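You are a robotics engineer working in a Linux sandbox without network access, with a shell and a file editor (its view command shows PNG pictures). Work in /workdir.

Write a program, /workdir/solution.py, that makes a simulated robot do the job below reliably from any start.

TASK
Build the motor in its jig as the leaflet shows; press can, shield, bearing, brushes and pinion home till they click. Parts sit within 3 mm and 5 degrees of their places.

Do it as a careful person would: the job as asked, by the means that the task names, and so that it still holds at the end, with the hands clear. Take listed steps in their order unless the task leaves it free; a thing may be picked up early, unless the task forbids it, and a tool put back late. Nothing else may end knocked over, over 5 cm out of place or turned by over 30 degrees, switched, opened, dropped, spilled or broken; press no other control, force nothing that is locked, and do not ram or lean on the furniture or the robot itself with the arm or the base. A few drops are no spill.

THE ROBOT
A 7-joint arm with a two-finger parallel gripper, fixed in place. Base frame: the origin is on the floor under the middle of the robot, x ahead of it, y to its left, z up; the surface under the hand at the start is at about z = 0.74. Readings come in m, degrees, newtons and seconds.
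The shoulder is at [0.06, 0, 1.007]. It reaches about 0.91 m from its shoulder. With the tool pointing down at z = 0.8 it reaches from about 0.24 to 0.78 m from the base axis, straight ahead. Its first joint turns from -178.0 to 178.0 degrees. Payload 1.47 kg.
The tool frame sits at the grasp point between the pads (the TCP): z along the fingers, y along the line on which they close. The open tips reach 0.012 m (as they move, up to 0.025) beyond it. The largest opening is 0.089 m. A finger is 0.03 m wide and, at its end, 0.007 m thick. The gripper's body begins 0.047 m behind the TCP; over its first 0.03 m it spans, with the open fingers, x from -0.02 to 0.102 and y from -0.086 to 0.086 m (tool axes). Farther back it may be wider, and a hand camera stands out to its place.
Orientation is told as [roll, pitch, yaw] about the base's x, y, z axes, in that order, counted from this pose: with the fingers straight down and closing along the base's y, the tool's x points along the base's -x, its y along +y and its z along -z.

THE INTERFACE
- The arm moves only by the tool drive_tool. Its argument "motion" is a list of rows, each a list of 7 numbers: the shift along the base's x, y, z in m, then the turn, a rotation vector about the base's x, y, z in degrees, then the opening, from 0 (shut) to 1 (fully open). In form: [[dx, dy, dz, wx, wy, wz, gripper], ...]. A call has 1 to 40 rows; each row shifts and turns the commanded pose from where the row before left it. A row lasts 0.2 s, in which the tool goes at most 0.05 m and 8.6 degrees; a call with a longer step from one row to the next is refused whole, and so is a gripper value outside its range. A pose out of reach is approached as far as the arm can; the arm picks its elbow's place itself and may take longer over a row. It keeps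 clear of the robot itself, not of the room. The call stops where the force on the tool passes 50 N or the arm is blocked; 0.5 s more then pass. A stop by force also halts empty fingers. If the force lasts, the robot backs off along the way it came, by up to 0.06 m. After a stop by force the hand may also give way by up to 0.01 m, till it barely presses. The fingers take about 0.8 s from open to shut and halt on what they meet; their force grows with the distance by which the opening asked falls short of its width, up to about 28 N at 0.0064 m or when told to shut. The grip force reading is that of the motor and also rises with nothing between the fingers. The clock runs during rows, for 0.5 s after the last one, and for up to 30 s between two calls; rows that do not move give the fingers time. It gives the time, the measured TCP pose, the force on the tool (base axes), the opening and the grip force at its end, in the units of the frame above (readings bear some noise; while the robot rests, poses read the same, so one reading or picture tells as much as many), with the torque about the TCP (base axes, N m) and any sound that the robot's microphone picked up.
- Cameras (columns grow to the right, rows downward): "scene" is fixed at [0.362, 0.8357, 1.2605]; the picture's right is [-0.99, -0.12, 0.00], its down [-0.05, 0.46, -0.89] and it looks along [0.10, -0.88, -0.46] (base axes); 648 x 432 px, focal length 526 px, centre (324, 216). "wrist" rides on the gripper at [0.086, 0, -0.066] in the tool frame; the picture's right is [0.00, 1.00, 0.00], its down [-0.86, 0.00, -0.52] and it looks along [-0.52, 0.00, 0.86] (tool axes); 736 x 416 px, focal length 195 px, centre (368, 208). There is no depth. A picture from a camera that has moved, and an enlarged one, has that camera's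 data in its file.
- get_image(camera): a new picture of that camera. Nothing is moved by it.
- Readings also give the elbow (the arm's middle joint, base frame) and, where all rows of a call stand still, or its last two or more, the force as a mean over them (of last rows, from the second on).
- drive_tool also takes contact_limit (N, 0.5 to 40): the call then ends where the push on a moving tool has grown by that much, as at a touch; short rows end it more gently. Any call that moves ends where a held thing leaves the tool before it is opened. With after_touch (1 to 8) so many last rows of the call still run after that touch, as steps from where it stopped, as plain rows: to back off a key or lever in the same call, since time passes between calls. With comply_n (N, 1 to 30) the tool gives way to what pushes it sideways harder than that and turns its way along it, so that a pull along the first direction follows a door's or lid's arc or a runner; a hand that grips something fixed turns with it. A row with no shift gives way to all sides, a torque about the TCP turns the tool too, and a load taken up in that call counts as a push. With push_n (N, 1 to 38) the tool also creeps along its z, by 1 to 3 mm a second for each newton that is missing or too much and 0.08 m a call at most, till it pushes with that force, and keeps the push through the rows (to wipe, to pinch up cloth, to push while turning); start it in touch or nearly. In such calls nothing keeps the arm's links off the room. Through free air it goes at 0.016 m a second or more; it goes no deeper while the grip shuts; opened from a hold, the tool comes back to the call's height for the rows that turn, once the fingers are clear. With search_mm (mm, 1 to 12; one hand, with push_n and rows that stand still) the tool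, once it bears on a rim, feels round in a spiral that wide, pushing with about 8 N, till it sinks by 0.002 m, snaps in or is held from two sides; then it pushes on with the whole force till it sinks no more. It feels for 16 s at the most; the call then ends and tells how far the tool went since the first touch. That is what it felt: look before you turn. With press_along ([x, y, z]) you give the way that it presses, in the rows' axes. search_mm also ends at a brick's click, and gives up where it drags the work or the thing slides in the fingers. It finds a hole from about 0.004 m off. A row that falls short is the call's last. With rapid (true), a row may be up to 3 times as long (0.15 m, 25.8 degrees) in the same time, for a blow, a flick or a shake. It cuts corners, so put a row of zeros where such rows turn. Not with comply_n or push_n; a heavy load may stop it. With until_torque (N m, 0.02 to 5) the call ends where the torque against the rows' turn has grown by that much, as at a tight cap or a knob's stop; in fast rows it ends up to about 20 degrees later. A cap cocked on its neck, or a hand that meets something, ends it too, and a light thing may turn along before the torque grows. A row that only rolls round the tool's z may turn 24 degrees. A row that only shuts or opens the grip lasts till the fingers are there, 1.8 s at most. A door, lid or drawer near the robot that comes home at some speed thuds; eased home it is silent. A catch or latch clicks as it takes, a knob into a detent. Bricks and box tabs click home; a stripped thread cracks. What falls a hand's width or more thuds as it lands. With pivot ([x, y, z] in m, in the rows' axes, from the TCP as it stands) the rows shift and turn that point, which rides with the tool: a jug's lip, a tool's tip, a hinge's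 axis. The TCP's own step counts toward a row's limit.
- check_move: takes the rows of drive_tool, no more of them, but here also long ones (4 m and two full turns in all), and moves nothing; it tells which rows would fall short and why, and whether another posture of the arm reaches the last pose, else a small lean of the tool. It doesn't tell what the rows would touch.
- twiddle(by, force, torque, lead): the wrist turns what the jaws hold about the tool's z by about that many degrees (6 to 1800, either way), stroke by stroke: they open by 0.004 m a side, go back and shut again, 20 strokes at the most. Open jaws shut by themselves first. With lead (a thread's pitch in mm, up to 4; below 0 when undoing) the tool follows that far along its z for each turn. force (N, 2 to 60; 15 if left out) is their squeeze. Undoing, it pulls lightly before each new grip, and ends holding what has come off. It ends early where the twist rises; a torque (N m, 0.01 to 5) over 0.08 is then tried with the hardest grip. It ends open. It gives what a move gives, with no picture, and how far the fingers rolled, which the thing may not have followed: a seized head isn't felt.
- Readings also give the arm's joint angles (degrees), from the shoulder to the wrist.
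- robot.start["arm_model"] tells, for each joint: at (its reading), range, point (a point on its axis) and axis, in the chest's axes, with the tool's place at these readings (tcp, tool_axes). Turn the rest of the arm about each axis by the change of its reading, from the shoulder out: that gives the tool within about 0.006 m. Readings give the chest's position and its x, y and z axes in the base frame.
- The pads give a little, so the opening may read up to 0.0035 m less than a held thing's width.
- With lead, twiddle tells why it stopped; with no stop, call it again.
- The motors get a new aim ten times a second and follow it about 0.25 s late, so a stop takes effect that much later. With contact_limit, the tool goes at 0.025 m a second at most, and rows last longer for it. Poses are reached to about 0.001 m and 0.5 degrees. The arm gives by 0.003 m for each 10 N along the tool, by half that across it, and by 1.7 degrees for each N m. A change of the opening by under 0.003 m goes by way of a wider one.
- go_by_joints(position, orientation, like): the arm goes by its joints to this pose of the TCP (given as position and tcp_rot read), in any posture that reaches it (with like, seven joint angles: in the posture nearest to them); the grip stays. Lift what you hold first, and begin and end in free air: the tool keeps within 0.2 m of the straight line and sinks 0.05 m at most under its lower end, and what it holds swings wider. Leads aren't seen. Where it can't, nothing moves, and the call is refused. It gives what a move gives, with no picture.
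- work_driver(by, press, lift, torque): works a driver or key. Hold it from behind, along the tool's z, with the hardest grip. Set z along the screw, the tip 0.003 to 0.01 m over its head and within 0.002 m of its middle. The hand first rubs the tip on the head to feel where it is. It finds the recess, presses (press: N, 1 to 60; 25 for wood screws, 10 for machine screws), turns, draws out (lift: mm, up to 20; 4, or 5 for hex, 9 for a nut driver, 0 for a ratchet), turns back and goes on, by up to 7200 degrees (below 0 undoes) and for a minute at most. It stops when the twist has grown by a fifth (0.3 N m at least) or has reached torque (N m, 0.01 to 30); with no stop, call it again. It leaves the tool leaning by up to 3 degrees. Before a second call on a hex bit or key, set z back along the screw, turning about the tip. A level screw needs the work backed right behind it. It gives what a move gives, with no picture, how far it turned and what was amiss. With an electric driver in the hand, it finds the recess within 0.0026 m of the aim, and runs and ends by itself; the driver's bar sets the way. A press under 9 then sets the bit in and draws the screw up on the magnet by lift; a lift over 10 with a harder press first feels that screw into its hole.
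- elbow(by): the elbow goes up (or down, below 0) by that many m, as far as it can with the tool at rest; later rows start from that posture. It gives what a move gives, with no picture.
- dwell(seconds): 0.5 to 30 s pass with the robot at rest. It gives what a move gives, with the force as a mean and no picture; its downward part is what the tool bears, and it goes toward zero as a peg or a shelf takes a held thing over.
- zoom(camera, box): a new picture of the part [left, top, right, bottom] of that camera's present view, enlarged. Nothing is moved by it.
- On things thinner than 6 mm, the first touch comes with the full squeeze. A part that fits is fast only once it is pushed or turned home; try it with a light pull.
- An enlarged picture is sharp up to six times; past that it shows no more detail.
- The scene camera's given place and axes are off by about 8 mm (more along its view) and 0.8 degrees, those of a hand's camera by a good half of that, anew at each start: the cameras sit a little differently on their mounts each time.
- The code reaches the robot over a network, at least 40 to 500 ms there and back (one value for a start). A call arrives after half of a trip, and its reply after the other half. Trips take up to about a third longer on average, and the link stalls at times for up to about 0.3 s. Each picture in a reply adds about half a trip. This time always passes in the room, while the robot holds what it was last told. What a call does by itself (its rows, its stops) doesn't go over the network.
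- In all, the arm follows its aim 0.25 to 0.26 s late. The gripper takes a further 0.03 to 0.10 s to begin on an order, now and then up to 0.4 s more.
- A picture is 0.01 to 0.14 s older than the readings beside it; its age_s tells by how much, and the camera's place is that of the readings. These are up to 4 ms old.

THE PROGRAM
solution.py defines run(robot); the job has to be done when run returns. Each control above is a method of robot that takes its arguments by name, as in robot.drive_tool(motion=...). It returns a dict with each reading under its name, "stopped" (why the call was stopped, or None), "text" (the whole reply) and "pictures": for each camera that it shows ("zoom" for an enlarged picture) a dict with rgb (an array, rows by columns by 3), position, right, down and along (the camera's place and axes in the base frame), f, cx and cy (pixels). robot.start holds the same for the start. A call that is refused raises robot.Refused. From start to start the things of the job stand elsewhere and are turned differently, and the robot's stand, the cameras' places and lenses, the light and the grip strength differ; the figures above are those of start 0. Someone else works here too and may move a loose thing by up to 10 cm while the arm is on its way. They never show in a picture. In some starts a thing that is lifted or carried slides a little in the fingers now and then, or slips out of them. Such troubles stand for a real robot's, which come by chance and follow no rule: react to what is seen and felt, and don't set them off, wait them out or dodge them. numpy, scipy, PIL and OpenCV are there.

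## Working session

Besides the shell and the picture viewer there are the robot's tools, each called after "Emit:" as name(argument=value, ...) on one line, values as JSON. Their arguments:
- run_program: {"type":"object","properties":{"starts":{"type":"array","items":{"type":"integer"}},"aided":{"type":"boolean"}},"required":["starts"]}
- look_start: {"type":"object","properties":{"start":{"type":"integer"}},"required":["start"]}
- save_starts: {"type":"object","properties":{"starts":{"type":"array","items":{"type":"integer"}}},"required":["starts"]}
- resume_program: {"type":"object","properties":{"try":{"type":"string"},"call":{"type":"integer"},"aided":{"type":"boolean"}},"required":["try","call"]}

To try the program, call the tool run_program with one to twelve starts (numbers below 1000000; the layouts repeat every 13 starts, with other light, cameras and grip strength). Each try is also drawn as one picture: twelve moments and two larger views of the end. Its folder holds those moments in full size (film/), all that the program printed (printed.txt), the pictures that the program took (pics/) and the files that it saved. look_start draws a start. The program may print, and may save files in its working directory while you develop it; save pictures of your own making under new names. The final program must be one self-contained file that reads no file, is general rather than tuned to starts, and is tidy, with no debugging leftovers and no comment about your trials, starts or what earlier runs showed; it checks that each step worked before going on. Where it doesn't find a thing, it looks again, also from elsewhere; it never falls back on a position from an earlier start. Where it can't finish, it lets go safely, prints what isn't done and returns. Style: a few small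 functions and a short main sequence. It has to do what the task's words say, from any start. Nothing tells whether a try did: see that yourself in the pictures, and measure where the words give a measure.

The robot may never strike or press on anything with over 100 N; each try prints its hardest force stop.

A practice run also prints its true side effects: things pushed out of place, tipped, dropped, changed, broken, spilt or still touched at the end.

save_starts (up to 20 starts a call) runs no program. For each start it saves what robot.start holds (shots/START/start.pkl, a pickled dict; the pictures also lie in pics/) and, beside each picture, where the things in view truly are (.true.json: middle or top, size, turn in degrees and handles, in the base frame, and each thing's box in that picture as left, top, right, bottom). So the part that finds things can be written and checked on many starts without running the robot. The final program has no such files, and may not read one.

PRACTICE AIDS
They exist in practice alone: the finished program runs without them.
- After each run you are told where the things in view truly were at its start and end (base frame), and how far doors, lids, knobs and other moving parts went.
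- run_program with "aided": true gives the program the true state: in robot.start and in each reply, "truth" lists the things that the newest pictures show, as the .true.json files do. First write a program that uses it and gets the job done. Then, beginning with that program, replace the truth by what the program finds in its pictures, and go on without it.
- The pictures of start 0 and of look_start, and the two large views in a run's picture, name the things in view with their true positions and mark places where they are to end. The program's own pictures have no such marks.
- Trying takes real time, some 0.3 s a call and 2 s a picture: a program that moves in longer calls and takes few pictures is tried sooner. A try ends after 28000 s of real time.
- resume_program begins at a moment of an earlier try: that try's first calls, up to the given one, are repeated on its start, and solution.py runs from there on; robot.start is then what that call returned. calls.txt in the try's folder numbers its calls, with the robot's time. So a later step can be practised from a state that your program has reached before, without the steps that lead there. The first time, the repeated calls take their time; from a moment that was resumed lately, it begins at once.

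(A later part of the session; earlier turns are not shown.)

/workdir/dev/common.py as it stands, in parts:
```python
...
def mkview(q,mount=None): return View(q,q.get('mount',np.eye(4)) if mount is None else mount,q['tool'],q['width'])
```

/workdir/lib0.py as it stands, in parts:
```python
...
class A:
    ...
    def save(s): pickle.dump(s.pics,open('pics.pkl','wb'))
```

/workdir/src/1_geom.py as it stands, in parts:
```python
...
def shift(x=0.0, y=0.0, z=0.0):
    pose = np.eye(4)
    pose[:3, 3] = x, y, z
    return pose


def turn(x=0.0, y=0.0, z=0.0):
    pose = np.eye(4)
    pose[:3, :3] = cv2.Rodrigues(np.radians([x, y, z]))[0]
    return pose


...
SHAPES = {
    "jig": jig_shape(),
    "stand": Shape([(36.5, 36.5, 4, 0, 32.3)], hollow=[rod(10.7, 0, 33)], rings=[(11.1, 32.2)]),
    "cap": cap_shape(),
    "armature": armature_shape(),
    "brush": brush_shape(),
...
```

```bash
cd /workdir && cat src/3_arm.py src/4_survey.py dev/tail_survey.py dev/common.py
```

```text
# ---------------------------------------------------------------- arm

FULL_WIDTH = 88.7
JOINT_LOW = np.array([-150, -100, -1, 18, -130, -85, -160])
JOINT_HIGH = np.array([150, 105, 1, 174, 130, 165, 160])


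class Chain:
    """The arm's kinematics, with the elbow straight above the line from shoulder to wrist."""

    def __init__(self, start):
        model, chest = start["arm_model"], shift(*1000 * np.array(start["chest position"]))
        chest[:3, :3] = np.array(start["chest axes"]).T
        self.rest = np.array(model["at"])
        self.points = carry(chest, 1000 * np.array(model["point"]))
        self.axes = np.array(model["axis"]) @ chest[:3, :3].T
        tool = shift(*1000 * np.array(model["tcp"]))
        tool[:3, :3] = np.array(model["tool_axes"]).T
        self.tool = chest @ tool

    def forward(self, joints):
        """The tool's pose, and a point on each joint's axis and its direction."""
        link, points, axes = np.eye(4), [], []
        for point, axis, angle in zip(self.points, self.axes, joints - self.rest):
            points.append(link[:3, :3] @ point + link[:3, 3])
            axes.append(link[:3, :3] @ axis)
            joint = turn(*axis * angle)
            joint[:3, 3] = point - joint[:3, :3] @ point
            link = link @ joint
        return link @ self.tool, np.array(points), np.array(axes)

    def solve(self, pose):
        """Joint angles for a tool pose, or None where it is out of easy reach."""
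        wrist = carry(pose, (0, 0, -250))
        joints = np.array([heading(wrist - self.points[0]), 25, 0, 95, 0, 60, 0.0])
        twist = self.forward(joints)[0][:3, :3].T @ pose[:3, :3]
        joints[6] = heading((twist[0, 0] + twist[1, 1], twist[1, 0] - twist[0, 1]))
        for _ in range(25):
            tool, points, axes = self.forward(joints)
            miss = gap(tool, pose) * (1, 1, 1, 5, 5, 5)
            if norm(miss) < 0.5:
                joints[6] = (joints[6] + 180) % 360 - 180
                return joints if ((JOINT_LOW < joints) & (joints < JOINT_HIGH)).all() else None
            slopes = np.r_[np.radians(np.cross(axes, tool[:3, 3] - points)).T, 5 * axes.T]
            slopes[:, 2] = 0
            step = slopes.T @ np.linalg.solve(slopes @ slopes.T + 0.02 * np.eye(6), miss)
            joints += step * min(1, 25 / np.abs(step).max())
        return None


class Arm:
    """Moves the hand, and looks through its camera."""

    def __init__(self, robot):
        self.robot, self.reading = robot, robot.start
        self.chain = Chain(robot.start)
        self.opening, self.clicks = 1.0, 0
        self.mount = np.eye(4)
        self.lens = View(robot.start["pictures"]["wrist"], self.mount, self.tool, self.width)
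        self.camera = inv(self.tool) @ self.lens.given

    @property
    def tool(self):
        pose = shift(*1000 * np.array(self.reading["position"]))
        pose[:3, :3] = Rotation.from_euler("xyz", self.reading["tcp_rot"], degrees=True).as_matrix()
        return pose @ DOWN

    @property
    def width(self):
        return 1000 * self.reading["width"]

    def call(self, control, **arguments):
        try:
            self.reading = getattr(self.robot, control)(**arguments)
        except self.robot.Refused as refusal:
            raise Trouble(f"the robot refused a move: {refusal}")
        self.clicks += "click" in str(self.reading.get("sound", ""))
        return self.reading["stopped"]

    def rows(self, steps, **options):
        """Run steps of (mm, degrees); returns why they were stopped, or None."""
        motion = [[*map(float, step[:3] / 1000), *map(float, step[3:]), self.opening] for step in steps]
        for first in range(0, len(motion), 40):
            stopped = self.call("drive_tool", motion=motion[first:first + 40], **options)
            if stopped:
                return stopped
        return None

    def drive(self, goal, pace=30, rest=0, **options):
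        """Go straight to a tool pose, by pace mm a row at most."""
        way = gap(self.tool, goal)
        count = int(max(norm(way[:3]) / pace, norm(way[3:]) / 7)) + 1
        return self.rows([way / count] * count + [np.zeros(6)] * rest, **options)

    def swing(self, goal):
        """Go to a tool pose by the joints; both ends must be in free air."""
        joints = self.chain.solve(goal)
        if joints is None:
            raise Trouble("a pose is out of reach")
        angles = Rotation.from_matrix((goal @ DOWN)[:3, :3]).as_euler("xyz", degrees=True)
        return self.call("go_by_joints", position=(goal[:3, 3] / 1000).tolist(),
                         orientation=angles.tolist(), like=joints.tolist())

    def grip(self, width):
        self.opening = float(np.clip(width / FULL_WIDTH, 0, 1))
        self.rows([np.zeros(6)] * 2)

    def zoom(self, low, high):
        """An enlarged picture of this part of the camera's view."""
        half = np.maximum((high - low) / 2, self.lens.size / 12)
        half = np.minimum(half, self.lens.size / 2)
        middle = np.clip((low + high) / 2, half, self.lens.size - half)
        box = np.round([*(middle - half), *(middle + half)]).astype(int).tolist()
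        picture = self.robot.zoom(camera="wrist", box=box)["pictures"]["zoom"]
        return View(picture, self.mount, self.tool, self.width)

    def look(self, points, margin):
        """A picture of these points with margin mm round them."""
        camera = self.tool @ self.camera @ self.mount
        pixels = self.lens.project(points, camera)
        spare = margin * self.lens.f / carry(inv(camera), points)[:, 2:].clip(30)
        return self.zoom((pixels - spare).min(0), (pixels + spare).max(0))

    def aimed(self, point, distance, azimuth, slant, off_axis=0):
        """The tool pose whose camera sees a point from this azimuth and slant off the upright."""
        sight = turn(z=azimuth) @ turn(y=slant)
        camera = shift(*point) @ sight @ shift(z=distance) @ turn(y=off_axis) @ turn(x=180) @ turn(z=90)
        return camera @ inv(self.camera)


# ---------------------------------------------------------------- survey

RED, COPPER, BRASS = (-12, 11), (13, 34), (34, 64)
LYING = {"armature": turn(y=90), "brush": turn(y=90)}


def tinted(rgb, hues):
    """Where the colours are strong and within this range of hues."""
    hsv = cv2.cvtColor(np.atleast_3d(rgb).astype(np.float32) / 255, cv2.COLOR_RGB2HSV)
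    within = (hsv[..., 0] - hues[0]) % 360 < hues[1] - hues[0]
    return within & (hsv[..., 1] > 0.42) & (hsv[..., 2] > 0.13)


class Map:
    """The level z as a view shows it, on a square grid round the view's middle."""

    def __init__(self, view, z, cell=1.25, half=(300, 450)):
        middle = view.ground(view.size[None] / 2, z)[0]
        axes = [m + np.arange(-h, h, cell) for m, h in zip(middle, half)]
        self.points = np.dstack([*np.meshgrid(*axes), np.full((len(axes[1]), len(axes[0])), z)])
        self.pixels, self.cell = view.project(self.points), cell
        self.valid = ((self.pixels > 1) & (self.pixels < view.size - 2)).all(2)

    def of(self, image):
        return pick_pixels(image.astype(np.float32), self.pixels)

    def peaks(self, response, count):
        """The points where a response is highest, at least 20 mm apart."""
        response, found = (response * self.valid).astype(np.float32), []
        for _ in range(count):
            column, row = cv2.minMaxLoc(response)[3]
            found.append(self.points[row, column])
            cv2.circle(response, (column, row), int(20 / self.cell), 0, -1)
        return found


def blobs(view, hues, z, join, least):
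    """The middles of patches of a colour that cover at least so many square mm."""
    level = Map(view, z)
    mask = ((level.of(tinted(view.rgb, hues)) > 0.5) & level.valid).astype(np.uint8)
    joined = cv2.dilate(mask, np.ones((int(join / level.cell),) * 2, np.uint8))
    labels = cv2.connectedComponents(joined)[1] * mask
    areas = np.bincount(labels.ravel())[1:] * level.cell ** 2
    order = [k for k in np.argsort(-areas) if areas[k] >= least]
    return [level.points[labels == k + 1].mean(0) for k in order]


def ring_places(view, shape, bench, count):
    """Places on the bench where the view shows rings like those on top of the shape."""
    top = [radius for radius, z in shape.rings if z > shape.height - 1.5]
    level = Map(view, bench + shape.height)
    field = edge_field(level.of(view.tone)) * level.valid[..., None]
    normals = np.c_[np.cos(np.arange(180) * np.pi / 90), np.sin(np.arange(180) * np.pi / 90)]
    half = int(max(top) / level.cell) + 2
    kernel = sum(stencil(half + normals * radius / level.cell, doubled(normals), (2 * half + 1,) * 2)
                 for radius in top)
    response = sum(cv2.filter2D(field[..., k], -1, kernel[..., k]) for k in (0, 1))
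    return [shift(x, y, bench) for x, y, _ in level.peaks(response, count)]


def lying_at(name, x, y, floor):
    shape = SHAPES[name]
    thickness = max(block[0] for block in shape.hull)
    return shift(x, y, floor + thickness) @ turn(y=90) @ shift(z=-shape.height / 2)


def find_jig(view, bench):
    """The jig's pose, with its x axis away from the robot, and the score of that fit."""
    level = Map(view, bench + 27)
    radius = np.hypot(*np.mgrid[-32:33, -32:33]) * level.cell
    band = np.exp(-((radius - 33) / 4) ** 2).astype(np.float32)
    x, y, _ = level.peaks(cv2.filter2D(level.of(tinted(view.rgb, BRASS)), -1, band), 1)[0]
    guesses = spun(shift(x, y, bench), SHAPES["jig"], heading((x, y)) + np.arange(-88, 90, 4))
    return locate(SHAPES["jig"], guesses, [view], (30, 30, 10, 0.5, 0.5, 30), reach=30)


def fit_mount(views, poses):
    """The camera's offset on its mount and the jig's pose that agree best with all views."""
    corners = np.vstack([carry(turn(z=angle), [(45, 55, 8), (32, 0, 28)]) for angle in (0, 90, 180, 270)])
    seen = [view.project(carry(pose, corners)) for view, pose in zip(views, poses)]

    def jig_pose(x):
        return shift(*x[6:9]) @ turn(z=x[9])

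    def misses(x):
        pixels = [view.project(carry(jig_pose(x), corners), view.given @ nudge(x[:6])) for view in views]
        return np.r_[np.ravel(np.subtract(pixels, seen)), x[:3] / 10, x[3:6]]

    start = np.r_[np.zeros(6), poses[0][:3, 3], heading(poses[0][:, 0])]
    best = least_squares(misses, start, loss="soft_l1")
    return nudge(best.x[:6]), jig_pose(best.x), np.median(np.abs(best.fun))

import pickle
def run(robot):
    arm=Arm(robot); out=[]
    def keep(v,name): out.append(dict(name=name,rgb=v.rgb,f=v.f,cx=v.centre[0]+.5,cy=v.centre[1]+.5,position=v.given[:3,3]/1000,right=v.given[:3,0],down=v.given[:3,1],along=v.given[:3,2],tool=v.tool,width=v.width,mount=arm.mount))
    def over(x,y):
        for slant in range(0,-50,-8):
            g=arm.aimed((x,y,740),380,0,slant,17)
            if arm.chain.solve(g) is not None: break
        arm.swing(g); arm.drive(g,rest=2)
        v=arm.zoom(np.array([138,20]),np.array([598,280])); return v
    v=over(560,200); keep(v,'first')
    jig,sc=find_jig(v,740); V=[];P=[]
    c=carry(jig,(0,0,20)); h=heading(c)
    for a,slant,side in ((-135,31,0),(-70,52,0),(0,20,100),(0,20,-100),(70,8,0),(135,42,0)):
        g=arm.aimed(c+turn(z=h)[:3,1]*side,205,h+a,slant,6)
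        if arm.chain.solve(g) is None: print('skip',a); continue
        arm.swing(g); arm.drive(g,rest=2)
        v=arm.look([c],70); keep(v,'jig')
        p,s=locate(SHAPES['jig'],[jig],[v],(30,30,30,3,3,5),reach=20,tries=1); V.append(v);P.append(p)
    arm.mount,jig,miss=fit_mount(V,P)
    print(round(sc,2),round(s,2),gap(np.eye(4),arm.mount).round(2),gap(np.eye(4),jig).round(2),round(miss,2))
    for dx,dy in ((-130,-170),(130,-170),(130,170),(-130,170)):
        keep(over(jig[0,3]+dx,jig[1,3]+dy),'survey')
    pickle.dump(out,open('pics.pkl','wb'))
import pickle,glob,numpy as np,sys,time
src=''.join(open(f).read() for f in sorted(glob.glob('/workdir/src/[1-9]_*.py')))
exec(compile(src,'/workdir/solution.py','exec'))
from PIL import Image
np.set_printoptions(suppress=True,precision=2,linewidth=200)
def mkview(q,mount=None): return View(q,q.get('mount',np.eye(4)) if mount is None else mount,q['tool'],q['width'])
```

Emit:
run_program(starts=[0,5,6,9])

```text
start 0: the program ran to its end; ended at 52 s after 33 calls; force stops 0; side effects: none; picture: runs/008_start0/film.png
truly, at the start (base frame, m): brush end cap middle [0.704, 0.183, 0.76], turned 150.0 degrees; wound armature middle [0.467, 0.084, 0.759], turned 46.0 degrees; brass spacer middle [0.382, 0.28, 0.745], turned -165.0 degrees; motor can middle [0.449, 0.202, 0.77], turned 42.0 degrees; front shield middle [0.574, 0.235, 0.749], turned -38.0 degrees; front bearing middle [0.683, -0.131, 0.745], turned 128.0 degrees; brush cartridge middle [0.568, -0.07, 0.747], turned -30.0 degrees; brush cartridge middle [0.491, -0.025, 0.747], turned -23.0 degrees; motor pinion middle [0.642, 0.107, 0.748], turned 71.0 degrees
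truly, at the end (base frame, m): brush end cap middle [0.704, 0.183, 0.76], turned 150.0 degrees; wound armature middle [0.467, 0.084, 0.759], turned 46.0 degrees; brass spacer middle [0.382, 0.28, 0.745], turned -165.0 degrees; motor can middle [0.449, 0.202, 0.77], turned 42.0 degrees; front shield middle [0.574, 0.235, 0.749], turned -38.0 degrees; front bearing middle [0.683, -0.131, 0.745], turned 128.0 degrees; brush cartridge middle [0.568, -0.07, 0.747], turned -30.0 degrees; brush cartridge middle [0.491, -0.025, 0.747], turned -23.0 degrees; motor pinion middle [0.642, 0.107, 0.748], turned 71.0 degrees; armature stand middle [0.54, 0.335, 0.756], turned -90.0 degrees
0.73 0.67 [ 3.09 -3.8   9.68 -0.15  0.15 -0.25] [ 5.4003e+02  1.0011e+02  7.3999e+02  0.0000e+00  0.0000e+00 -2.0000e-02] 0.14

start 5: the program ran to its end; ended at 44 s after 33 calls; force stops 0; side effects: none; picture: runs/008_start5/film.png
truly, at the start (base frame, m): brush end cap middle [0.393, 0.149, 0.76], turned -163.0 degrees; wound armature middle [0.593, 0.162, 0.778], turned 87.0 degrees; brass spacer middle [0.633, -0.012, 0.745], turned -125.0 degrees; motor can middle [0.765, 0.144, 0.77], turned 72.0 degrees; front shield middle [0.679, -0.162, 0.749], turned 99.0 degrees; front bearing middle [0.502, -0.077, 0.745], turned -31.0 degrees; brush cartridge middle [0.662, 0.037, 0.747], turned 4.0 degrees; brush cartridge middle [0.418, 0.041, 0.747], turned -27.0 degrees; motor pinion middle [0.448, -0.1, 0.748], turned -23.0 degrees
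truly, at the end (base frame, m): brush end cap middle [0.393, 0.149, 0.76], turned -163.0 degrees; wound armature middle [0.593, 0.162, 0.778], turned 87.0 degrees; brass spacer middle [0.633, -0.012, 0.745], turned -125.0 degrees; motor can middle [0.765, 0.144, 0.77], turned 72.0 degrees; front shield middle [0.679, -0.162, 0.749], turned 99.0 degrees; front bearing middle [0.502, -0.077, 0.745], turned -31.0 degrees; brush cartridge middle [0.662, 0.037, 0.747], turned 4.0 degrees; brush cartridge middle [0.418, 0.041, 0.747], turned -27.0 degrees; motor pinion middle [0.448, -0.1, 0.748], turned -23.0 degrees; armature stand middle [0.59, 0.385, 0.756], turned -90.0 degrees
0.62 0.54 [ 4.49 -0.21  2.17  0.54 -0.03  0.04] [590.12 149.93 740.07   0.     0.    -0.  ] 0.46

start 6: the program ran to its end; ended at 49 s after 33 calls; force stops 0; side effects: none; picture: runs/008_start6/film.png
truly, at the start (base frame, m): brush end cap middle [0.649, 0.271, 0.76], turned -86.0 degrees; wound armature middle [0.674, 0.591, 0.759], turned -162.0 degrees; brass spacer middle [0.419, 0.284, 0.745], turned 50.0 degrees; motor can middle [0.596, 0.414, 0.77], turned -122.0 degrees; front shield middle [0.402, 0.104, 0.749], turned -138.0 degrees; front bearing middle [0.438, 0.332, 0.745], turned 103.0 degrees; brush cartridge middle [0.51, 0.19, 0.747], turned -7.0 degrees; brush cartridge middle [0.511, 0.066, 0.747], turned 4.0 degrees; motor pinion middle [0.388, 0.346, 0.748], turned 157.0 degrees; armature stand middle [0.54, 0.535, 0.756], turned -90.0 degrees
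truly, at the end (base frame, m): brush end cap middle [0.649, 0.271, 0.76], turned -86.0 degrees; wound armature middle [0.674, 0.591, 0.759], turned -162.0 degrees; brass spacer middle [0.419, 0.284, 0.745], turned 50.0 degrees; motor can middle [0.596, 0.414, 0.77], turned -122.0 degrees; front shield middle [0.402, 0.104, 0.749], turned -138.0 degrees; front bearing middle [0.438, 0.332, 0.745], turned 103.0 degrees; brush cartridge middle [0.51, 0.19, 0.747], turned -7.0 degrees; brush cartridge middle [0.511, 0.066, 0.747], turned 4.0 degrees; motor pinion middle [0.388, 0.346, 0.748], turned 157.0 degrees; armature stand middle [0.54, 0.535, 0.756], turned -90.0 degrees
0.75 0.73 [ 2.76  2.62 -3.07  0.56  0.3   0.28] [5.4024e+02 3.0009e+02 7.3993e+02 0.0000e+00 0.0000e+00 7.0000e-02] 0.24

start 9: the program ran to its end; ended at 45 s after 33 calls; force stops 0; side effects: none; picture: runs/008_start9/film.png
truly, at the start (base frame, m): brush end cap middle [0.675, 0.322, 0.76], turned 169.0 degrees; wound armature middle [0.799, 0.411, 0.759], turned -81.0 degrees; brass spacer middle [0.579, -0.012, 0.745], turned 7.0 degrees; motor can middle [0.514, 0.263, 0.77], turned -172.0 degrees; front shield middle [0.806, 0.135, 0.749], turned -63.0 degrees; front bearing middle [0.417, 0.168, 0.745], turned -8.0 degrees; brush cartridge middle [0.723, 0.209, 0.747], turned 30.0 degrees; brush cartridge middle [0.498, 0.018, 0.747], turned 34.0 degrees; motor pinion middle [0.549, 0.162, 0.748], turned -26.0 degrees
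truly, at the end (base frame, m): brush end cap middle [0.675, 0.322, 0.76], turned 169.0 degrees; wound armature middle [0.799, 0.411, 0.759], turned -81.0 degrees; brass spacer middle [0.579, -0.012, 0.745], turned 7.0 degrees; motor can middle [0.514, 0.263, 0.77], turned -172.0 degrees; front shield middle [0.806, 0.135, 0.749], turned -63.0 degrees; front bearing middle [0.417, 0.168, 0.745], turned -8.0 degrees; brush cartridge middle [0.723, 0.209, 0.747], turned 30.0 degrees; brush cartridge middle [0.498, 0.018, 0.747], turned 34.0 degrees; motor pinion middle [0.549, 0.162, 0.748], turned -26.0 degrees; armature stand middle [0.64, 0.435, 0.756], turned -90.0 degrees
0.78 0.72 [-1.31 -0.75 -5.36 -0.03  0.04  0.03] [ 6.4030e+02  2.0020e+02  7.3996e+02  0.0000e+00  0.0000e+00 -5.0000e-02] 0.19
```

Emit:
run_program(starts=[1,2,3,4,7,8,10,11,12])

```text
start 1: the program ran to its end; ended at 44 s after 33 calls; force stops 0; side effects: none; picture: runs/009_start1/film.png
truly, at the start (base frame, m): brush end cap middle [0.457, 0.281, 0.76], turned -123.0 degrees; wound armature middle [0.662, 0.245, 0.759], turned -165.0 degrees; brass spacer middle [0.506, -0.155, 0.745], turned 3.0 degrees; motor can middle [0.425, 0.067, 0.77], turned 136.0 degrees; front shield middle [0.675, 0.088, 0.749], turned -140.0 degrees; front bearing middle [0.381, 0.174, 0.745], turned -145.0 degrees; brush cartridge middle [0.607, 0.007, 0.747], turned 13.0 degrees; brush cartridge middle [0.586, -0.087, 0.747], turned -2.0 degrees; motor pinion middle [0.547, 0.045, 0.748], turned 100.0 degrees
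truly, at the end (base frame, m): brush end cap middle [0.457, 0.281, 0.76], turned -123.0 degrees; wound armature middle [0.662, 0.245, 0.759], turned -165.0 degrees; brass spacer middle [0.506, -0.155, 0.745], turned 3.0 degrees; motor can middle [0.425, 0.067, 0.77], turned 136.0 degrees; front shield middle [0.675, 0.088, 0.749], turned -140.0 degrees; front bearing middle [0.381, 0.174, 0.745], turned -145.0 degrees; brush cartridge middle [0.607, 0.007, 0.747], turned 13.0 degrees; brush cartridge middle [0.586, -0.087, 0.747], turned -2.0 degrees; motor pinion middle [0.547, 0.045, 0.748], turned 100.0 degrees; armature stand middle [0.54, 0.385, 0.756], turned -90.0 degrees
0.81 0.79 [0.72 2.27 7.54 0.11 0.39 0.71] [5.3946e+02 1.5000e+02 7.3986e+02 0.0000e+00 0.0000e+00 1.0000e-02] 0.29

start 2: the program ran to its end; ended at 49 s after 33 calls; force stops 0; side effects: none; picture: runs/009_start2/film.png
truly, at the start (base frame, m): brush end cap middle [0.692, -0.01, 0.76], turned -114.0 degrees; wound armature middle [0.487, 0.035, 0.759], turned 6.0 degrees; brass spacer middle [0.532, 0.259, 0.745], turned 142.0 degrees; motor can middle [0.74, 0.126, 0.77], turned -125.0 degrees; front shield middle [0.73, 0.261, 0.749], turned -64.0 degrees; front bearing middle [0.466, -0.069, 0.745], turned 83.0 degrees; brush cartridge middle [0.62, 0.051, 0.747], turned -10.0 degrees; brush cartridge middle [0.616, -0.052, 0.747], turned -23.0 degrees; motor pinion middle [0.605, -0.002, 0.748], turned 84.0 degrees
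truly, at the end (base frame, m): brush end cap middle [0.692, -0.01, 0.76], turned -114.0 degrees; wound armature middle [0.487, 0.035, 0.759], turned 6.0 degrees; brass spacer middle [0.532, 0.259, 0.745], turned 142.0 degrees; motor can middle [0.74, 0.126, 0.77], turned -125.0 degrees; front shield middle [0.73, 0.261, 0.749], turned -64.0 degrees; front bearing middle [0.466, -0.069, 0.745], turned 83.0 degrees; brush cartridge middle [0.62, 0.051, 0.747], turned -10.0 degrees; brush cartridge middle [0.616, -0.052, 0.747], turned -23.0 degrees; motor pinion middle [0.605, -0.002, 0.748], turned 84.0 degrees; armature stand middle [0.59, 0.385, 0.756], turned -90.0 degrees
0.75 0.72 [ 3.36 -0.99  0.35  0.19 -0.18  0.12] [ 5.8979e+02  1.4994e+02  7.3994e+02  0.0000e+00  0.0000e+00 -3.0000e-02] 0.16

start 3: the program ran to its end; ended at 45 s after 33 calls; force stops 0; side effects: none; picture: runs/009_start3/film.png
truly, at the start (base frame, m): brush end cap middle [0.548, 0.268, 0.76], turned -108.0 degrees; wound armature middle [0.675, 0.189, 0.759], turned -25.0 degrees; brass spacer middle [0.498, 0.168, 0.745], turned 175.0 degrees; motor can middle [0.738, 0.363, 0.77], turned -126.0 degrees; front shield middle [0.573, -0.111, 0.749], turned -63.0 degrees; front bearing middle [0.709, 0.042, 0.745], turned -167.0 degrees; brush cartridge middle [0.437, 0.063, 0.747], turned -8.0 degrees; brush cartridge middle [0.585, -0.005, 0.747], turned 6.0 degrees; motor pinion middle [0.652, 0.026, 0.748], turned -144.0 degrees; armature stand middle [0.59, 0.385, 0.756], turned -90.0 degrees
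truly, at the end (base frame, m): brush end cap middle [0.548, 0.268, 0.76], turned -108.0 degrees; wound armature middle [0.675, 0.189, 0.759], turned -25.0 degrees; brass spacer middle [0.498, 0.168, 0.745], turned 175.0 degrees; motor can middle [0.738, 0.363, 0.77], turned -126.0 degrees; front shield middle [0.573, -0.111, 0.749], turned -63.0 degrees; front bearing middle [0.709, 0.042, 0.745], turned -167.0 degrees; brush cartridge middle [0.437, 0.063, 0.747], turned -8.0 degrees; brush cartridge middle [0.585, -0.005, 0.747], turned 6.0 degrees; motor pinion middle [0.652, 0.026, 0.748], turned -144.0 degrees; armature stand middle [0.59, 0.385, 0.756], turned -90.0 degrees
0.8 0.78 [-2.38 -2.52  2.37  0.08  0.39  0.07] [5.8998e+02 1.5017e+02 7.4037e+02 0.0000e+00 0.0000e+00 6.0000e-02] 0.24

start 4: the program ran to its end; ended at 45 s after 33 calls; force stops 0; side effects: none; picture: runs/009_start4/film.png
truly, at the start (base frame, m): brush end cap middle [0.396, 0.269, 0.76], turned -69.0 degrees; wound armature middle [0.412, 0.14, 0.759], turned -166.0 degrees; brass spacer middle [0.584, 0.2, 0.745], turned -120.0 degrees; motor can middle [0.653, 0.226, 0.77], turned 174.0 degrees; front shield middle [0.524, -0.222, 0.749], turned 114.0 degrees; front bearing middle [0.494, 0.201, 0.745], turned -7.0 degrees; brush cartridge middle [0.627, -0.051, 0.747], turned 14.0 degrees; brush cartridge middle [0.525, -0.072, 0.747], turned -11.0 degrees; motor pinion middle [0.737, 0.081, 0.748], turned 55.0 degrees; armature stand middle [0.54, 0.335, 0.756], turned -90.0 degrees
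truly, at the end (base frame, m): brush end cap middle [0.396, 0.269, 0.76], turned -69.0 degrees; wound armature middle [0.412, 0.14, 0.759], turned -166.0 degrees; brass spacer middle [0.584, 0.2, 0.745], turned -120.0 degrees; motor can middle [0.653, 0.226, 0.77], turned 174.0 degrees; front shield middle [0.524, -0.222, 0.749], turned 114.0 degrees; front bearing middle [0.494, 0.201, 0.745], turned -7.0 degrees; brush cartridge middle [0.627, -0.051, 0.747], turned 14.0 degrees; brush cartridge middle [0.525, -0.072, 0.747], turned -11.0 degrees; motor pinion middle [0.737, 0.081, 0.748], turned 55.0 degrees; armature stand middle [0.54, 0.335, 0.756], turned -90.0 degrees
0.78 0.73 [ 0.79  0.74 -9.08  0.01  0.06  0.08] [5.3934e+02 1.0000e+02 7.3999e+02 0.0000e+00 0.0000e+00 3.0000e-02] 0.29

start 7: the program ran to its end; ended at 45 s after 33 calls; force stops 0; side effects: none; picture: runs/009_start7/film.png
truly, at the start (base frame, m): brush end cap middle [0.443, 0.261, 0.76], turned -125.0 degrees; wound armature middle [0.59, 0.342, 0.759], turned -43.0 degrees; brass spacer middle [0.67, -0.012, 0.745], turned 16.0 degrees; motor can middle [0.735, 0.329, 0.77], turned 138.0 degrees; front shield middle [0.476, 0.152, 0.749], turned 74.0 degrees; front bearing middle [0.734, -0.083, 0.745], turned 144.0 degrees; brush cartridge middle [0.526, 0.061, 0.747], turned 32.0 degrees; brush cartridge middle [0.442, 0.05, 0.747], turned -30.0 degrees; motor pinion middle [0.682, 0.164, 0.748], turned 8.0 degrees
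truly, at the end (base frame, m): brush end cap middle [0.443, 0.261, 0.76], turned -125.0 degrees; wound armature middle [0.59, 0.342, 0.759], turned -43.0 degrees; brass spacer middle [0.67, -0.012, 0.745], turned 16.0 degrees; motor can middle [0.735, 0.329, 0.77], turned 138.0 degrees; front shield middle [0.476, 0.152, 0.749], turned 74.0 degrees; front bearing middle [0.734, -0.083, 0.745], turned 144.0 degrees; brush cartridge middle [0.526, 0.061, 0.747], turned 32.0 degrees; brush cartridge middle [0.442, 0.05, 0.747], turned -30.0 degrees; motor pinion middle [0.682, 0.164, 0.748], turned 8.0 degrees; armature stand middle [0.59, 0.435, 0.756], turned -90.0 degrees
0.79 0.74 [  0.62   3.61 -14.98   0.47  -0.14  -0.12] [ 5.8984e+02  2.0047e+02  7.3998e+02  0.0000e+00  0.0000e+00 -1.0000e-02] 0.24

start 8: the program ran to its end; ended at 48 s after 33 calls; force stops 0; side effects: none; picture: runs/009_start8/film.png
truly, at the start (base frame, m): brush end cap middle [0.42, 0.236, 0.76], turned 106.0 degrees; wound armature middle [0.328, 0.356, 0.759], turned -49.0 degrees; brass spacer middle [0.647, 0.28, 0.745], turned -53.0 degrees; motor can middle [0.694, 0.141, 0.77], turned -99.0 degrees; front shield middle [0.628, -0.024, 0.749], turned -35.0 degrees; front bearing middle [0.455, 0.107, 0.745], turned -55.0 degrees; brush cartridge middle [0.381, 0.135, 0.747], turned -26.0 degrees; brush cartridge middle [0.554, 0.079, 0.747], turned -16.0 degrees; motor pinion middle [0.575, -0.102, 0.748], turned -170.0 degrees; armature stand middle [0.54, 0.435, 0.756], turned -90.0 degrees
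truly, at the end (base frame, m): brush end cap middle [0.42, 0.236, 0.76], turned 106.0 degrees; wound armature middle [0.328, 0.356, 0.759], turned -49.0 degrees; brass spacer middle [0.647, 0.28, 0.745], turned -53.0 degrees; motor can middle [0.694, 0.141, 0.77], turned -99.0 degrees; front shield middle [0.628, -0.024, 0.749], turned -35.0 degrees; front bearing middle [0.455, 0.107, 0.745], turned -55.0 degrees; brush cartridge middle [0.381, 0.135, 0.747], turned -26.0 degrees; brush cartridge middle [0.554, 0.079, 0.747], turned -16.0 degrees; motor pinion middle [0.575, -0.102, 0.748], turned -170.0 degrees; armature stand middle [0.54, 0.435, 0.756], turned -90.0 degrees
0.78 0.77 [ 4.9   3.35 -2.1   0.12  0.11  0.07] [ 5.3949e+02  2.0050e+02  7.3996e+02  0.0000e+00  0.0000e+00 -2.0000e-02] 0.19

start 10: the program ran to its end; ended at 45 s after 33 calls; force stops 0; side effects: none; picture: runs/009_start10/film.png
truly, at the start (base frame, m): brush end cap middle [0.423, 0.375, 0.76], turned -73.0 degrees; wound armature middle [0.66, 0.425, 0.759], turned 153.0 degrees; brass spacer middle [0.621, 0.14, 0.745], turned -177.0 degrees; motor can middle [0.675, 0.287, 0.77], turned -24.0 degrees; front shield middle [0.416, 0.217, 0.749], turned 10.0 degrees; front bearing middle [0.492, -0.003, 0.745], turned -7.0 degrees; brush cartridge middle [0.54, 0.16, 0.747], turned 3.0 degrees; brush cartridge middle [0.518, 0.088, 0.747], turned -8.0 degrees; motor pinion middle [0.678, 0.133, 0.748], turned -140.0 degrees; armature stand middle [0.54, 0.535, 0.756], turned -90.0 degrees
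truly, at the end (base frame, m): brush end cap middle [0.423, 0.375, 0.76], turned -73.0 degrees; wound armature middle [0.66, 0.425, 0.759], turned 153.0 degrees; brass spacer middle [0.621, 0.14, 0.745], turned -177.0 degrees; motor can middle [0.675, 0.287, 0.77], turned -24.0 degrees; front shield middle [0.416, 0.217, 0.749], turned 10.0 degrees; front bearing middle [0.492, -0.003, 0.745], turned -7.0 degrees; brush cartridge middle [0.54, 0.16, 0.747], turned 3.0 degrees; brush cartridge middle [0.518, 0.088, 0.747], turned -8.0 degrees; motor pinion middle [0.678, 0.133, 0.748], turned -140.0 degrees; armature stand middle [0.54, 0.535, 0.756], turned -90.0 degrees
0.78 0.78 [-4.96 -1.56  6.   -0.49 -0.6   0.14] [ 5.4021e+02  3.0004e+02  7.3972e+02  0.0000e+00  0.0000e+00 -2.0000e-02] 0.16

start 11: the program ran to its end; ended at 48 s after 33 calls; force stops 0; side effects: none; picture: runs/009_start11/film.png
truly, at the start (base frame, m): brush end cap middle [0.406, 0.1, 0.76], turned 171.0 degrees; wound armature middle [0.685, 0.473, 0.759], turned -1.0 degrees; brass spacer middle [0.546, 0.447, 0.745], turned -148.0 degrees; motor can middle [0.685, 0.33, 0.77], turned 17.0 degrees; front shield middle [0.623, 0.1, 0.749], turned 81.0 degrees; front bearing middle [0.6, 0.002, 0.745], turned 12.0 degrees; brush cartridge middle [0.402, 0.296, 0.747], turned 45.0 degrees; brush cartridge middle [0.413, 0.182, 0.747], turned -41.0 degrees; motor pinion middle [0.47, 0.232, 0.748], turned 100.0 degrees; armature stand middle [0.54, 0.535, 0.756], turned -90.0 degrees
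truly, at the end (base frame, m): brush end cap middle [0.406, 0.1, 0.76], turned 171.0 degrees; wound armature middle [0.685, 0.473, 0.759], turned -1.0 degrees; brass spacer middle [0.546, 0.447, 0.745], turned -148.0 degrees; motor can middle [0.685, 0.33, 0.77], turned 17.0 degrees; front shield middle [0.623, 0.1, 0.749], turned 81.0 degrees; front bearing middle [0.6, 0.002, 0.745], turned 12.0 degrees; brush cartridge middle [0.402, 0.296, 0.747], turned 45.0 degrees; brush cartridge middle [0.413, 0.182, 0.747], turned -41.0 degrees; motor pinion middle [0.47, 0.232, 0.748], turned 100.0 degrees; armature stand middle [0.54, 0.535, 0.756], turned -90.0 degrees
0.75 0.74 [ 0.29 -4.28 -4.27  0.46  0.27 -0.17] [5.3970e+02 2.9988e+02 7.4028e+02 0.0000e+00 0.0000e+00 4.0000e-02] 0.33

start 12: the program ran to its end; ended at 48 s after 33 calls; force stops 0; side effects: none; picture: runs/009_start12/film.png
truly, at the start (base frame, m): brush end cap middle [0.462, 0.334, 0.76], turned -98.0 degrees; wound armature middle [0.652, 0.25, 0.759], turned 93.0 degrees; brass spacer middle [0.669, 0.089, 0.745], turned -69.0 degrees; motor can middle [0.712, 0.387, 0.77], turned 140.0 degrees; front shield middle [0.71, 0.165, 0.749], turned -116.0 degrees; front bearing middle [0.277, 0.131, 0.745], turned -58.0 degrees; brush cartridge middle [0.505, 0.063, 0.747], turned -20.0 degrees; brush cartridge middle [0.48, -0.013, 0.747], turned 0.0 degrees; motor pinion middle [0.549, 0.089, 0.748], turned 24.0 degrees; armature stand middle [0.54, 0.435, 0.756], turned -90.0 degrees
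truly, at the end (base frame, m): brush end cap middle [0.462, 0.334, 0.76], turned -98.0 degrees; wound armature middle [0.652, 0.25, 0.759], turned 93.0 degrees; brass spacer middle [0.669, 0.089, 0.745], turned -69.0 degrees; motor can middle [0.712, 0.387, 0.77], turned 140.0 degrees; front shield middle [0.71, 0.165, 0.749], turned -116.0 degrees; front bearing middle [0.277, 0.131, 0.745], turned -58.0 degrees; brush cartridge middle [0.505, 0.063, 0.747], turned -20.0 degrees; brush cartridge middle [0.48, -0.013, 0.747], turned 0.0 degrees; motor pinion middle [0.549, 0.089, 0.748], turned 24.0 degrees; armature stand middle [0.54, 0.435, 0.756], turned -90.0 degrees
0.74 0.74 [ 2.77  2.05  0.7  -0.1  -0.13  0.3 ] [ 5.4002e+02  2.0021e+02  7.3981e+02  0.0000e+00  0.0000e+00 -3.0000e-02] 0.21
```

```bash
cd /workdir && ls runs/009_start1 runs/009_start1/pics | head -40; head -c 1500 runs/009_start1/printed.txt; head -20 runs/009_start1/calls.txt | cut -c1-200; ls shots/1 shots/1/pics; python3 -c "
import json;d=json.load(open('shots/1/pics/000_scene.true.json'));print(json.dumps(d)[:1500])"; du -sh runs
```

```text
runs/009_start1:
calls.txt
film
film.png
pics
pics.pkl
printed.txt
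solution.py

runs/009_start1/pics:
000_scene.json
000_scene.png
000_wrist.json
000_wrist.png
004_zoom.json
004_zoom.png
007_zoom.json
007_zoom.png
011_zoom.json
011_zoom.png
015_zoom.json
015_zoom.png
018_zoom.json
018_zoom.png
022_zoom.json
022_zoom.png
025_zoom.json
025_zoom.png
029_zoom.json
029_zoom.png
032_zoom.json
032_zoom.png
036_zoom.json
036_zoom.png
040_zoom.json
040_zoom.png
0.81 0.79 [0.72 2.27 7.54 0.11 0.39 0.71] [5.3946e+02 1.5000e+02 7.3986e+02 0.0000e+00 0.0000e+00 1.0000e-02] 0.29
1 4.4 s go_by_joints
2 5.7 s drive_tool
3 5.9 s zoom
4 9.4 s go_by_joints
5 10.7 s drive_tool
6 10.8 s zoom
7 13.5 s go_by_joints
8 14.8 s drive_tool
9 15.0 s zoom
10 16.7 s go_by_joints
11 18.0 s drive_tool
12 18.2 s zoom
13 19.8 s go_by_joints
14 21.1 s drive_tool
15 21.3 s zoom
16 23.9 s go_by_joints
17 25.2 s drive_tool
18 25.4 s zoom
19 27.4 s go_by_joints
20 28.7 s drive_tool
shots/1:
pics
start.pkl

shots/1/pics:
000_scene.json
000_scene.png
000_scene.true.json
000_wrist.json
000_wrist.png
000_wrist.true.json
{"time_s": 0.0, "things": [{"name": "brush end cap", "centre": [0.457, 0.281, 0.76], "size": [0.056, 0.056, 0.04], "yaw": -123.0, "tilt": 0, "foot_top_z": [0.74, 0.78], "box": [221, 239, 257, 271]}, {"name": "wound armature", "centre": [0.662, 0.245, 0.759], "size": [0.037, 0.037, 0.13], "yaw": -165.0, "tilt": 90, "foot_top_z": [0.74, 0.777], "box": [320, 227, 378, 251]}, {"name": "brass spacer", "centre": [0.506, -0.155, 0.745], "size": [0.014, 0.014, 0.01], "yaw": 3.0, "tilt": 0, "foot_top_z": [0.74, 0.749], "box": [446, 348, 458, 361]}, {"name": "motor can", "centre": [0.425, 0.067, 0.77], "size": [0.057, 0.057, 0.06], "yaw": 136.0, "tilt": 0, "foot_top_z": [0.74, 0.8], "box": [269, 264, 311, 320]}, {"name": "front shield", "centre": [0.675, 0.088, 0.749], "size":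 [0.057, 0.057, 0.019], "yaw": -140.0, "tilt": 0, "foot_top_z": [0.74, 0.759], "box": [396, 257, 431, 276]}, {"name": "front bearing", "centre": [0.381, 0.174, 0.745], "size": [0.022, 0.022, 0.011], "yaw": -145.0, "tilt": 0, "foot_top_z": [0.74, 0.751], "box": [219, 286, 235, 298]}, {"name": "brush cartridge", "centre": [0.607, 0.007, 0.747], "size": [0.015, 0.015, 0.031], "yaw": 13.0, "tilt": 90, "foot_top_z": [0.74, 0.755], "box": [407, 284, 429, 298]}, {"name": "brush cartridge", "centre": [0.586, -0.087, 0.747], "size": [0.015, 0.015, 0.031], "yaw": -2.0, "tilt": 90, "foot_top_z": [0.74, 0.755], "box": [446, 309, 468, 325]}, {"name": "motor pinion", "centre": [0.547, 0.045, 0.748], "size": [0.019, 0.019, 0.016
484M	runs
```

```bash
cd /workdir && cat > /tmp/v.py <<'E'
import pickle,sys,numpy as np,cv2
from PIL import Image
ims=[]
for r in sys.argv[1:]:
    d=pickle.load(open(f'runs/{r}/pics.pkl','rb'))
    ims+= [q['rgb'] for q in d if q['name']=='survey']
rows=[np.hstack(ims[i:i+2]) for i in range(0,len(ims),2)]
Image.fromarray(np.vstack(rows)).save('/tmp/a.png')
E
python3 /tmp/v.py 008_start9
```

```text
(no output)
```

View /tmp/a.png

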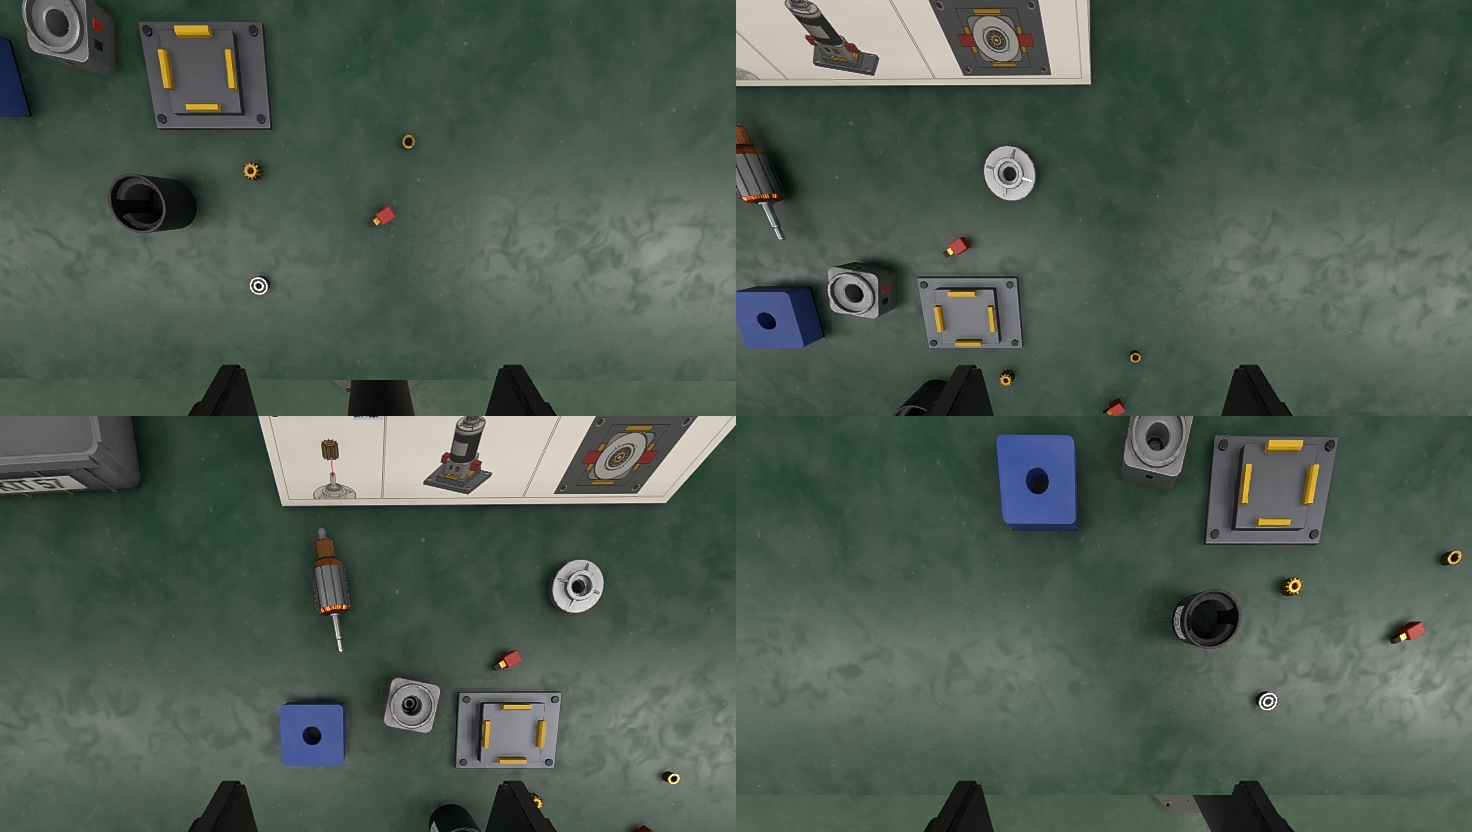

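```bash
cd /workdir && cat > /tmp/v.py <<'E'
import pickle,sys,numpy as np,cv2,glob
from PIL import Image
ims=[]
for s in range(13):
    r=(glob.glob(f'runs/008_start{s}')+glob.glob(f'runs/009_start{s}'))[0]
    d=pickle.load(open(f'{r}/pics.pkl','rb'))
    if s!=9: ims.append(cv2.resize([q['rgb'] for q in d if q['name']=='survey'][2],None,fx=.7,fy=.7,interpolation=cv2.INTER_AREA))
rows=[np.hstack(ims[i:i+3]) for i in range(0,len(ims),3)]
Image.fromarray(np.vstack(rows)).save('/tmp/a.png')
E
python3 /tmp/v.py
```

```text
(no output)
```

View /tmp/a.png

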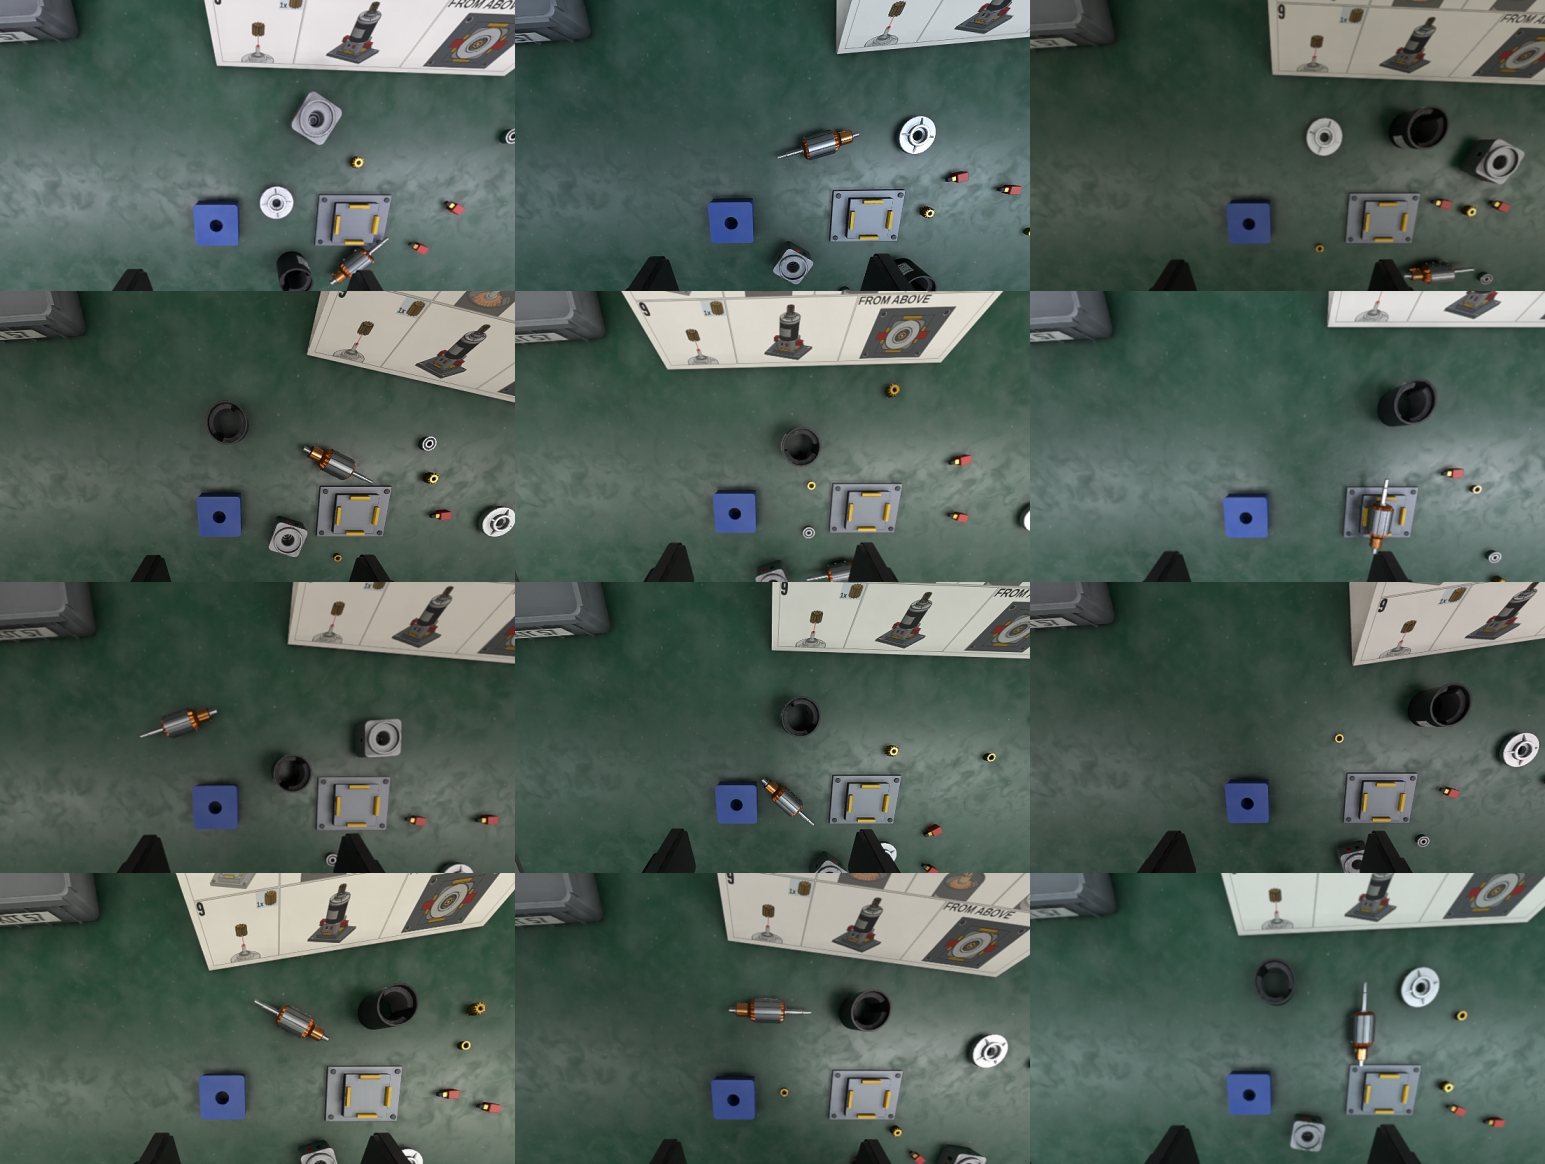

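```bash
cd /workdir
cat > dev/data.py <<'E'
import json
NM={'brush end cap':'cap','wound armature':'armature','brass spacer':'spacer','motor can':'can','front shield':'shield','front bearing':'bearing','brush cartridge':'brush','motor pinion':'pinion','armature stand':'stand'}
JIG=[(540,100),(540,150),(590,150),(590,150),(540,100),(590,150),(540,300),(590,200),(540,200),(640,200),(540,300),(540,300),(540,200)]
def truth(s):
    out=[]
    for t in json.load(open(f'/workdir/shots/{s}/pics/000_scene.true.json'))['things']:
        n=NM.get(t['name'])
        if n is None or n=='stand': continue
        c=1000*np.array(t['centre']); sh=SHAPES[n]
        if t['tilt']>45: R=turn(z=t['yaw']+(90 if n=='brush' else -90))@turn(y=90)
        else: R=turn(z=t['yaw'])
        out.append((n,shift(*c)@R@shift(z=-sh.height/2)))
    out.append(('stand',shift(JIG[s][0],JIG[s][1]+235,740)))
    return out
def pics(s):
    r=(glob.glob(f'/workdir/runs/008_start{s}')+glob.glob(f'/workdir/runs/009_start{s}'))[0]
    d=pickle.load(open(r+'/pics.pkl','rb'))
    return [mkview(q,d[-1]['mount']) for q in d if q['name'] in('survey','first')]
E
cat > dev/t2.py <<'E'
exec(open('/workdir/dev/common.py').read()); exec(open('/workdir/dev/data.py').read())
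ims=[]
for s in (0,2,5,6,8,12):
  for v in pics(s)[2:4]:
    st=norm(v.field,axis=2)
    busy=cv2.morphologyEx((st>0.4).astype(np.uint8),cv2.MORPH_CLOSE,np.ones((5,5),np.uint8))
    lab=cv2.connectedComponents(1-busy,connectivity=4)[1]
    mat=np.bincount(lab.ravel())[1:].argmax()+1
    m=cv2.morphologyEx((lab!=mat).astype(np.uint8),cv2.MORPH_OPEN,np.ones((7,7),np.uint8))
    im=v.rgb.copy(); im[busy>0]=(255,255,0); im[m>0]=im[m>0]*.4+np.array([150,0,150])
    ims.append(cv2.resize(im,None,fx=.7,fy=.7,interpolation=cv2.INTER_AREA))
Image.fromarray(np.vstack([np.hstack(ims[i:i+3]) for i in range(0,len(ims),3)])).save('/tmp/a.png')
E
python3 dev/t2.py
```

```text
(no output)
```

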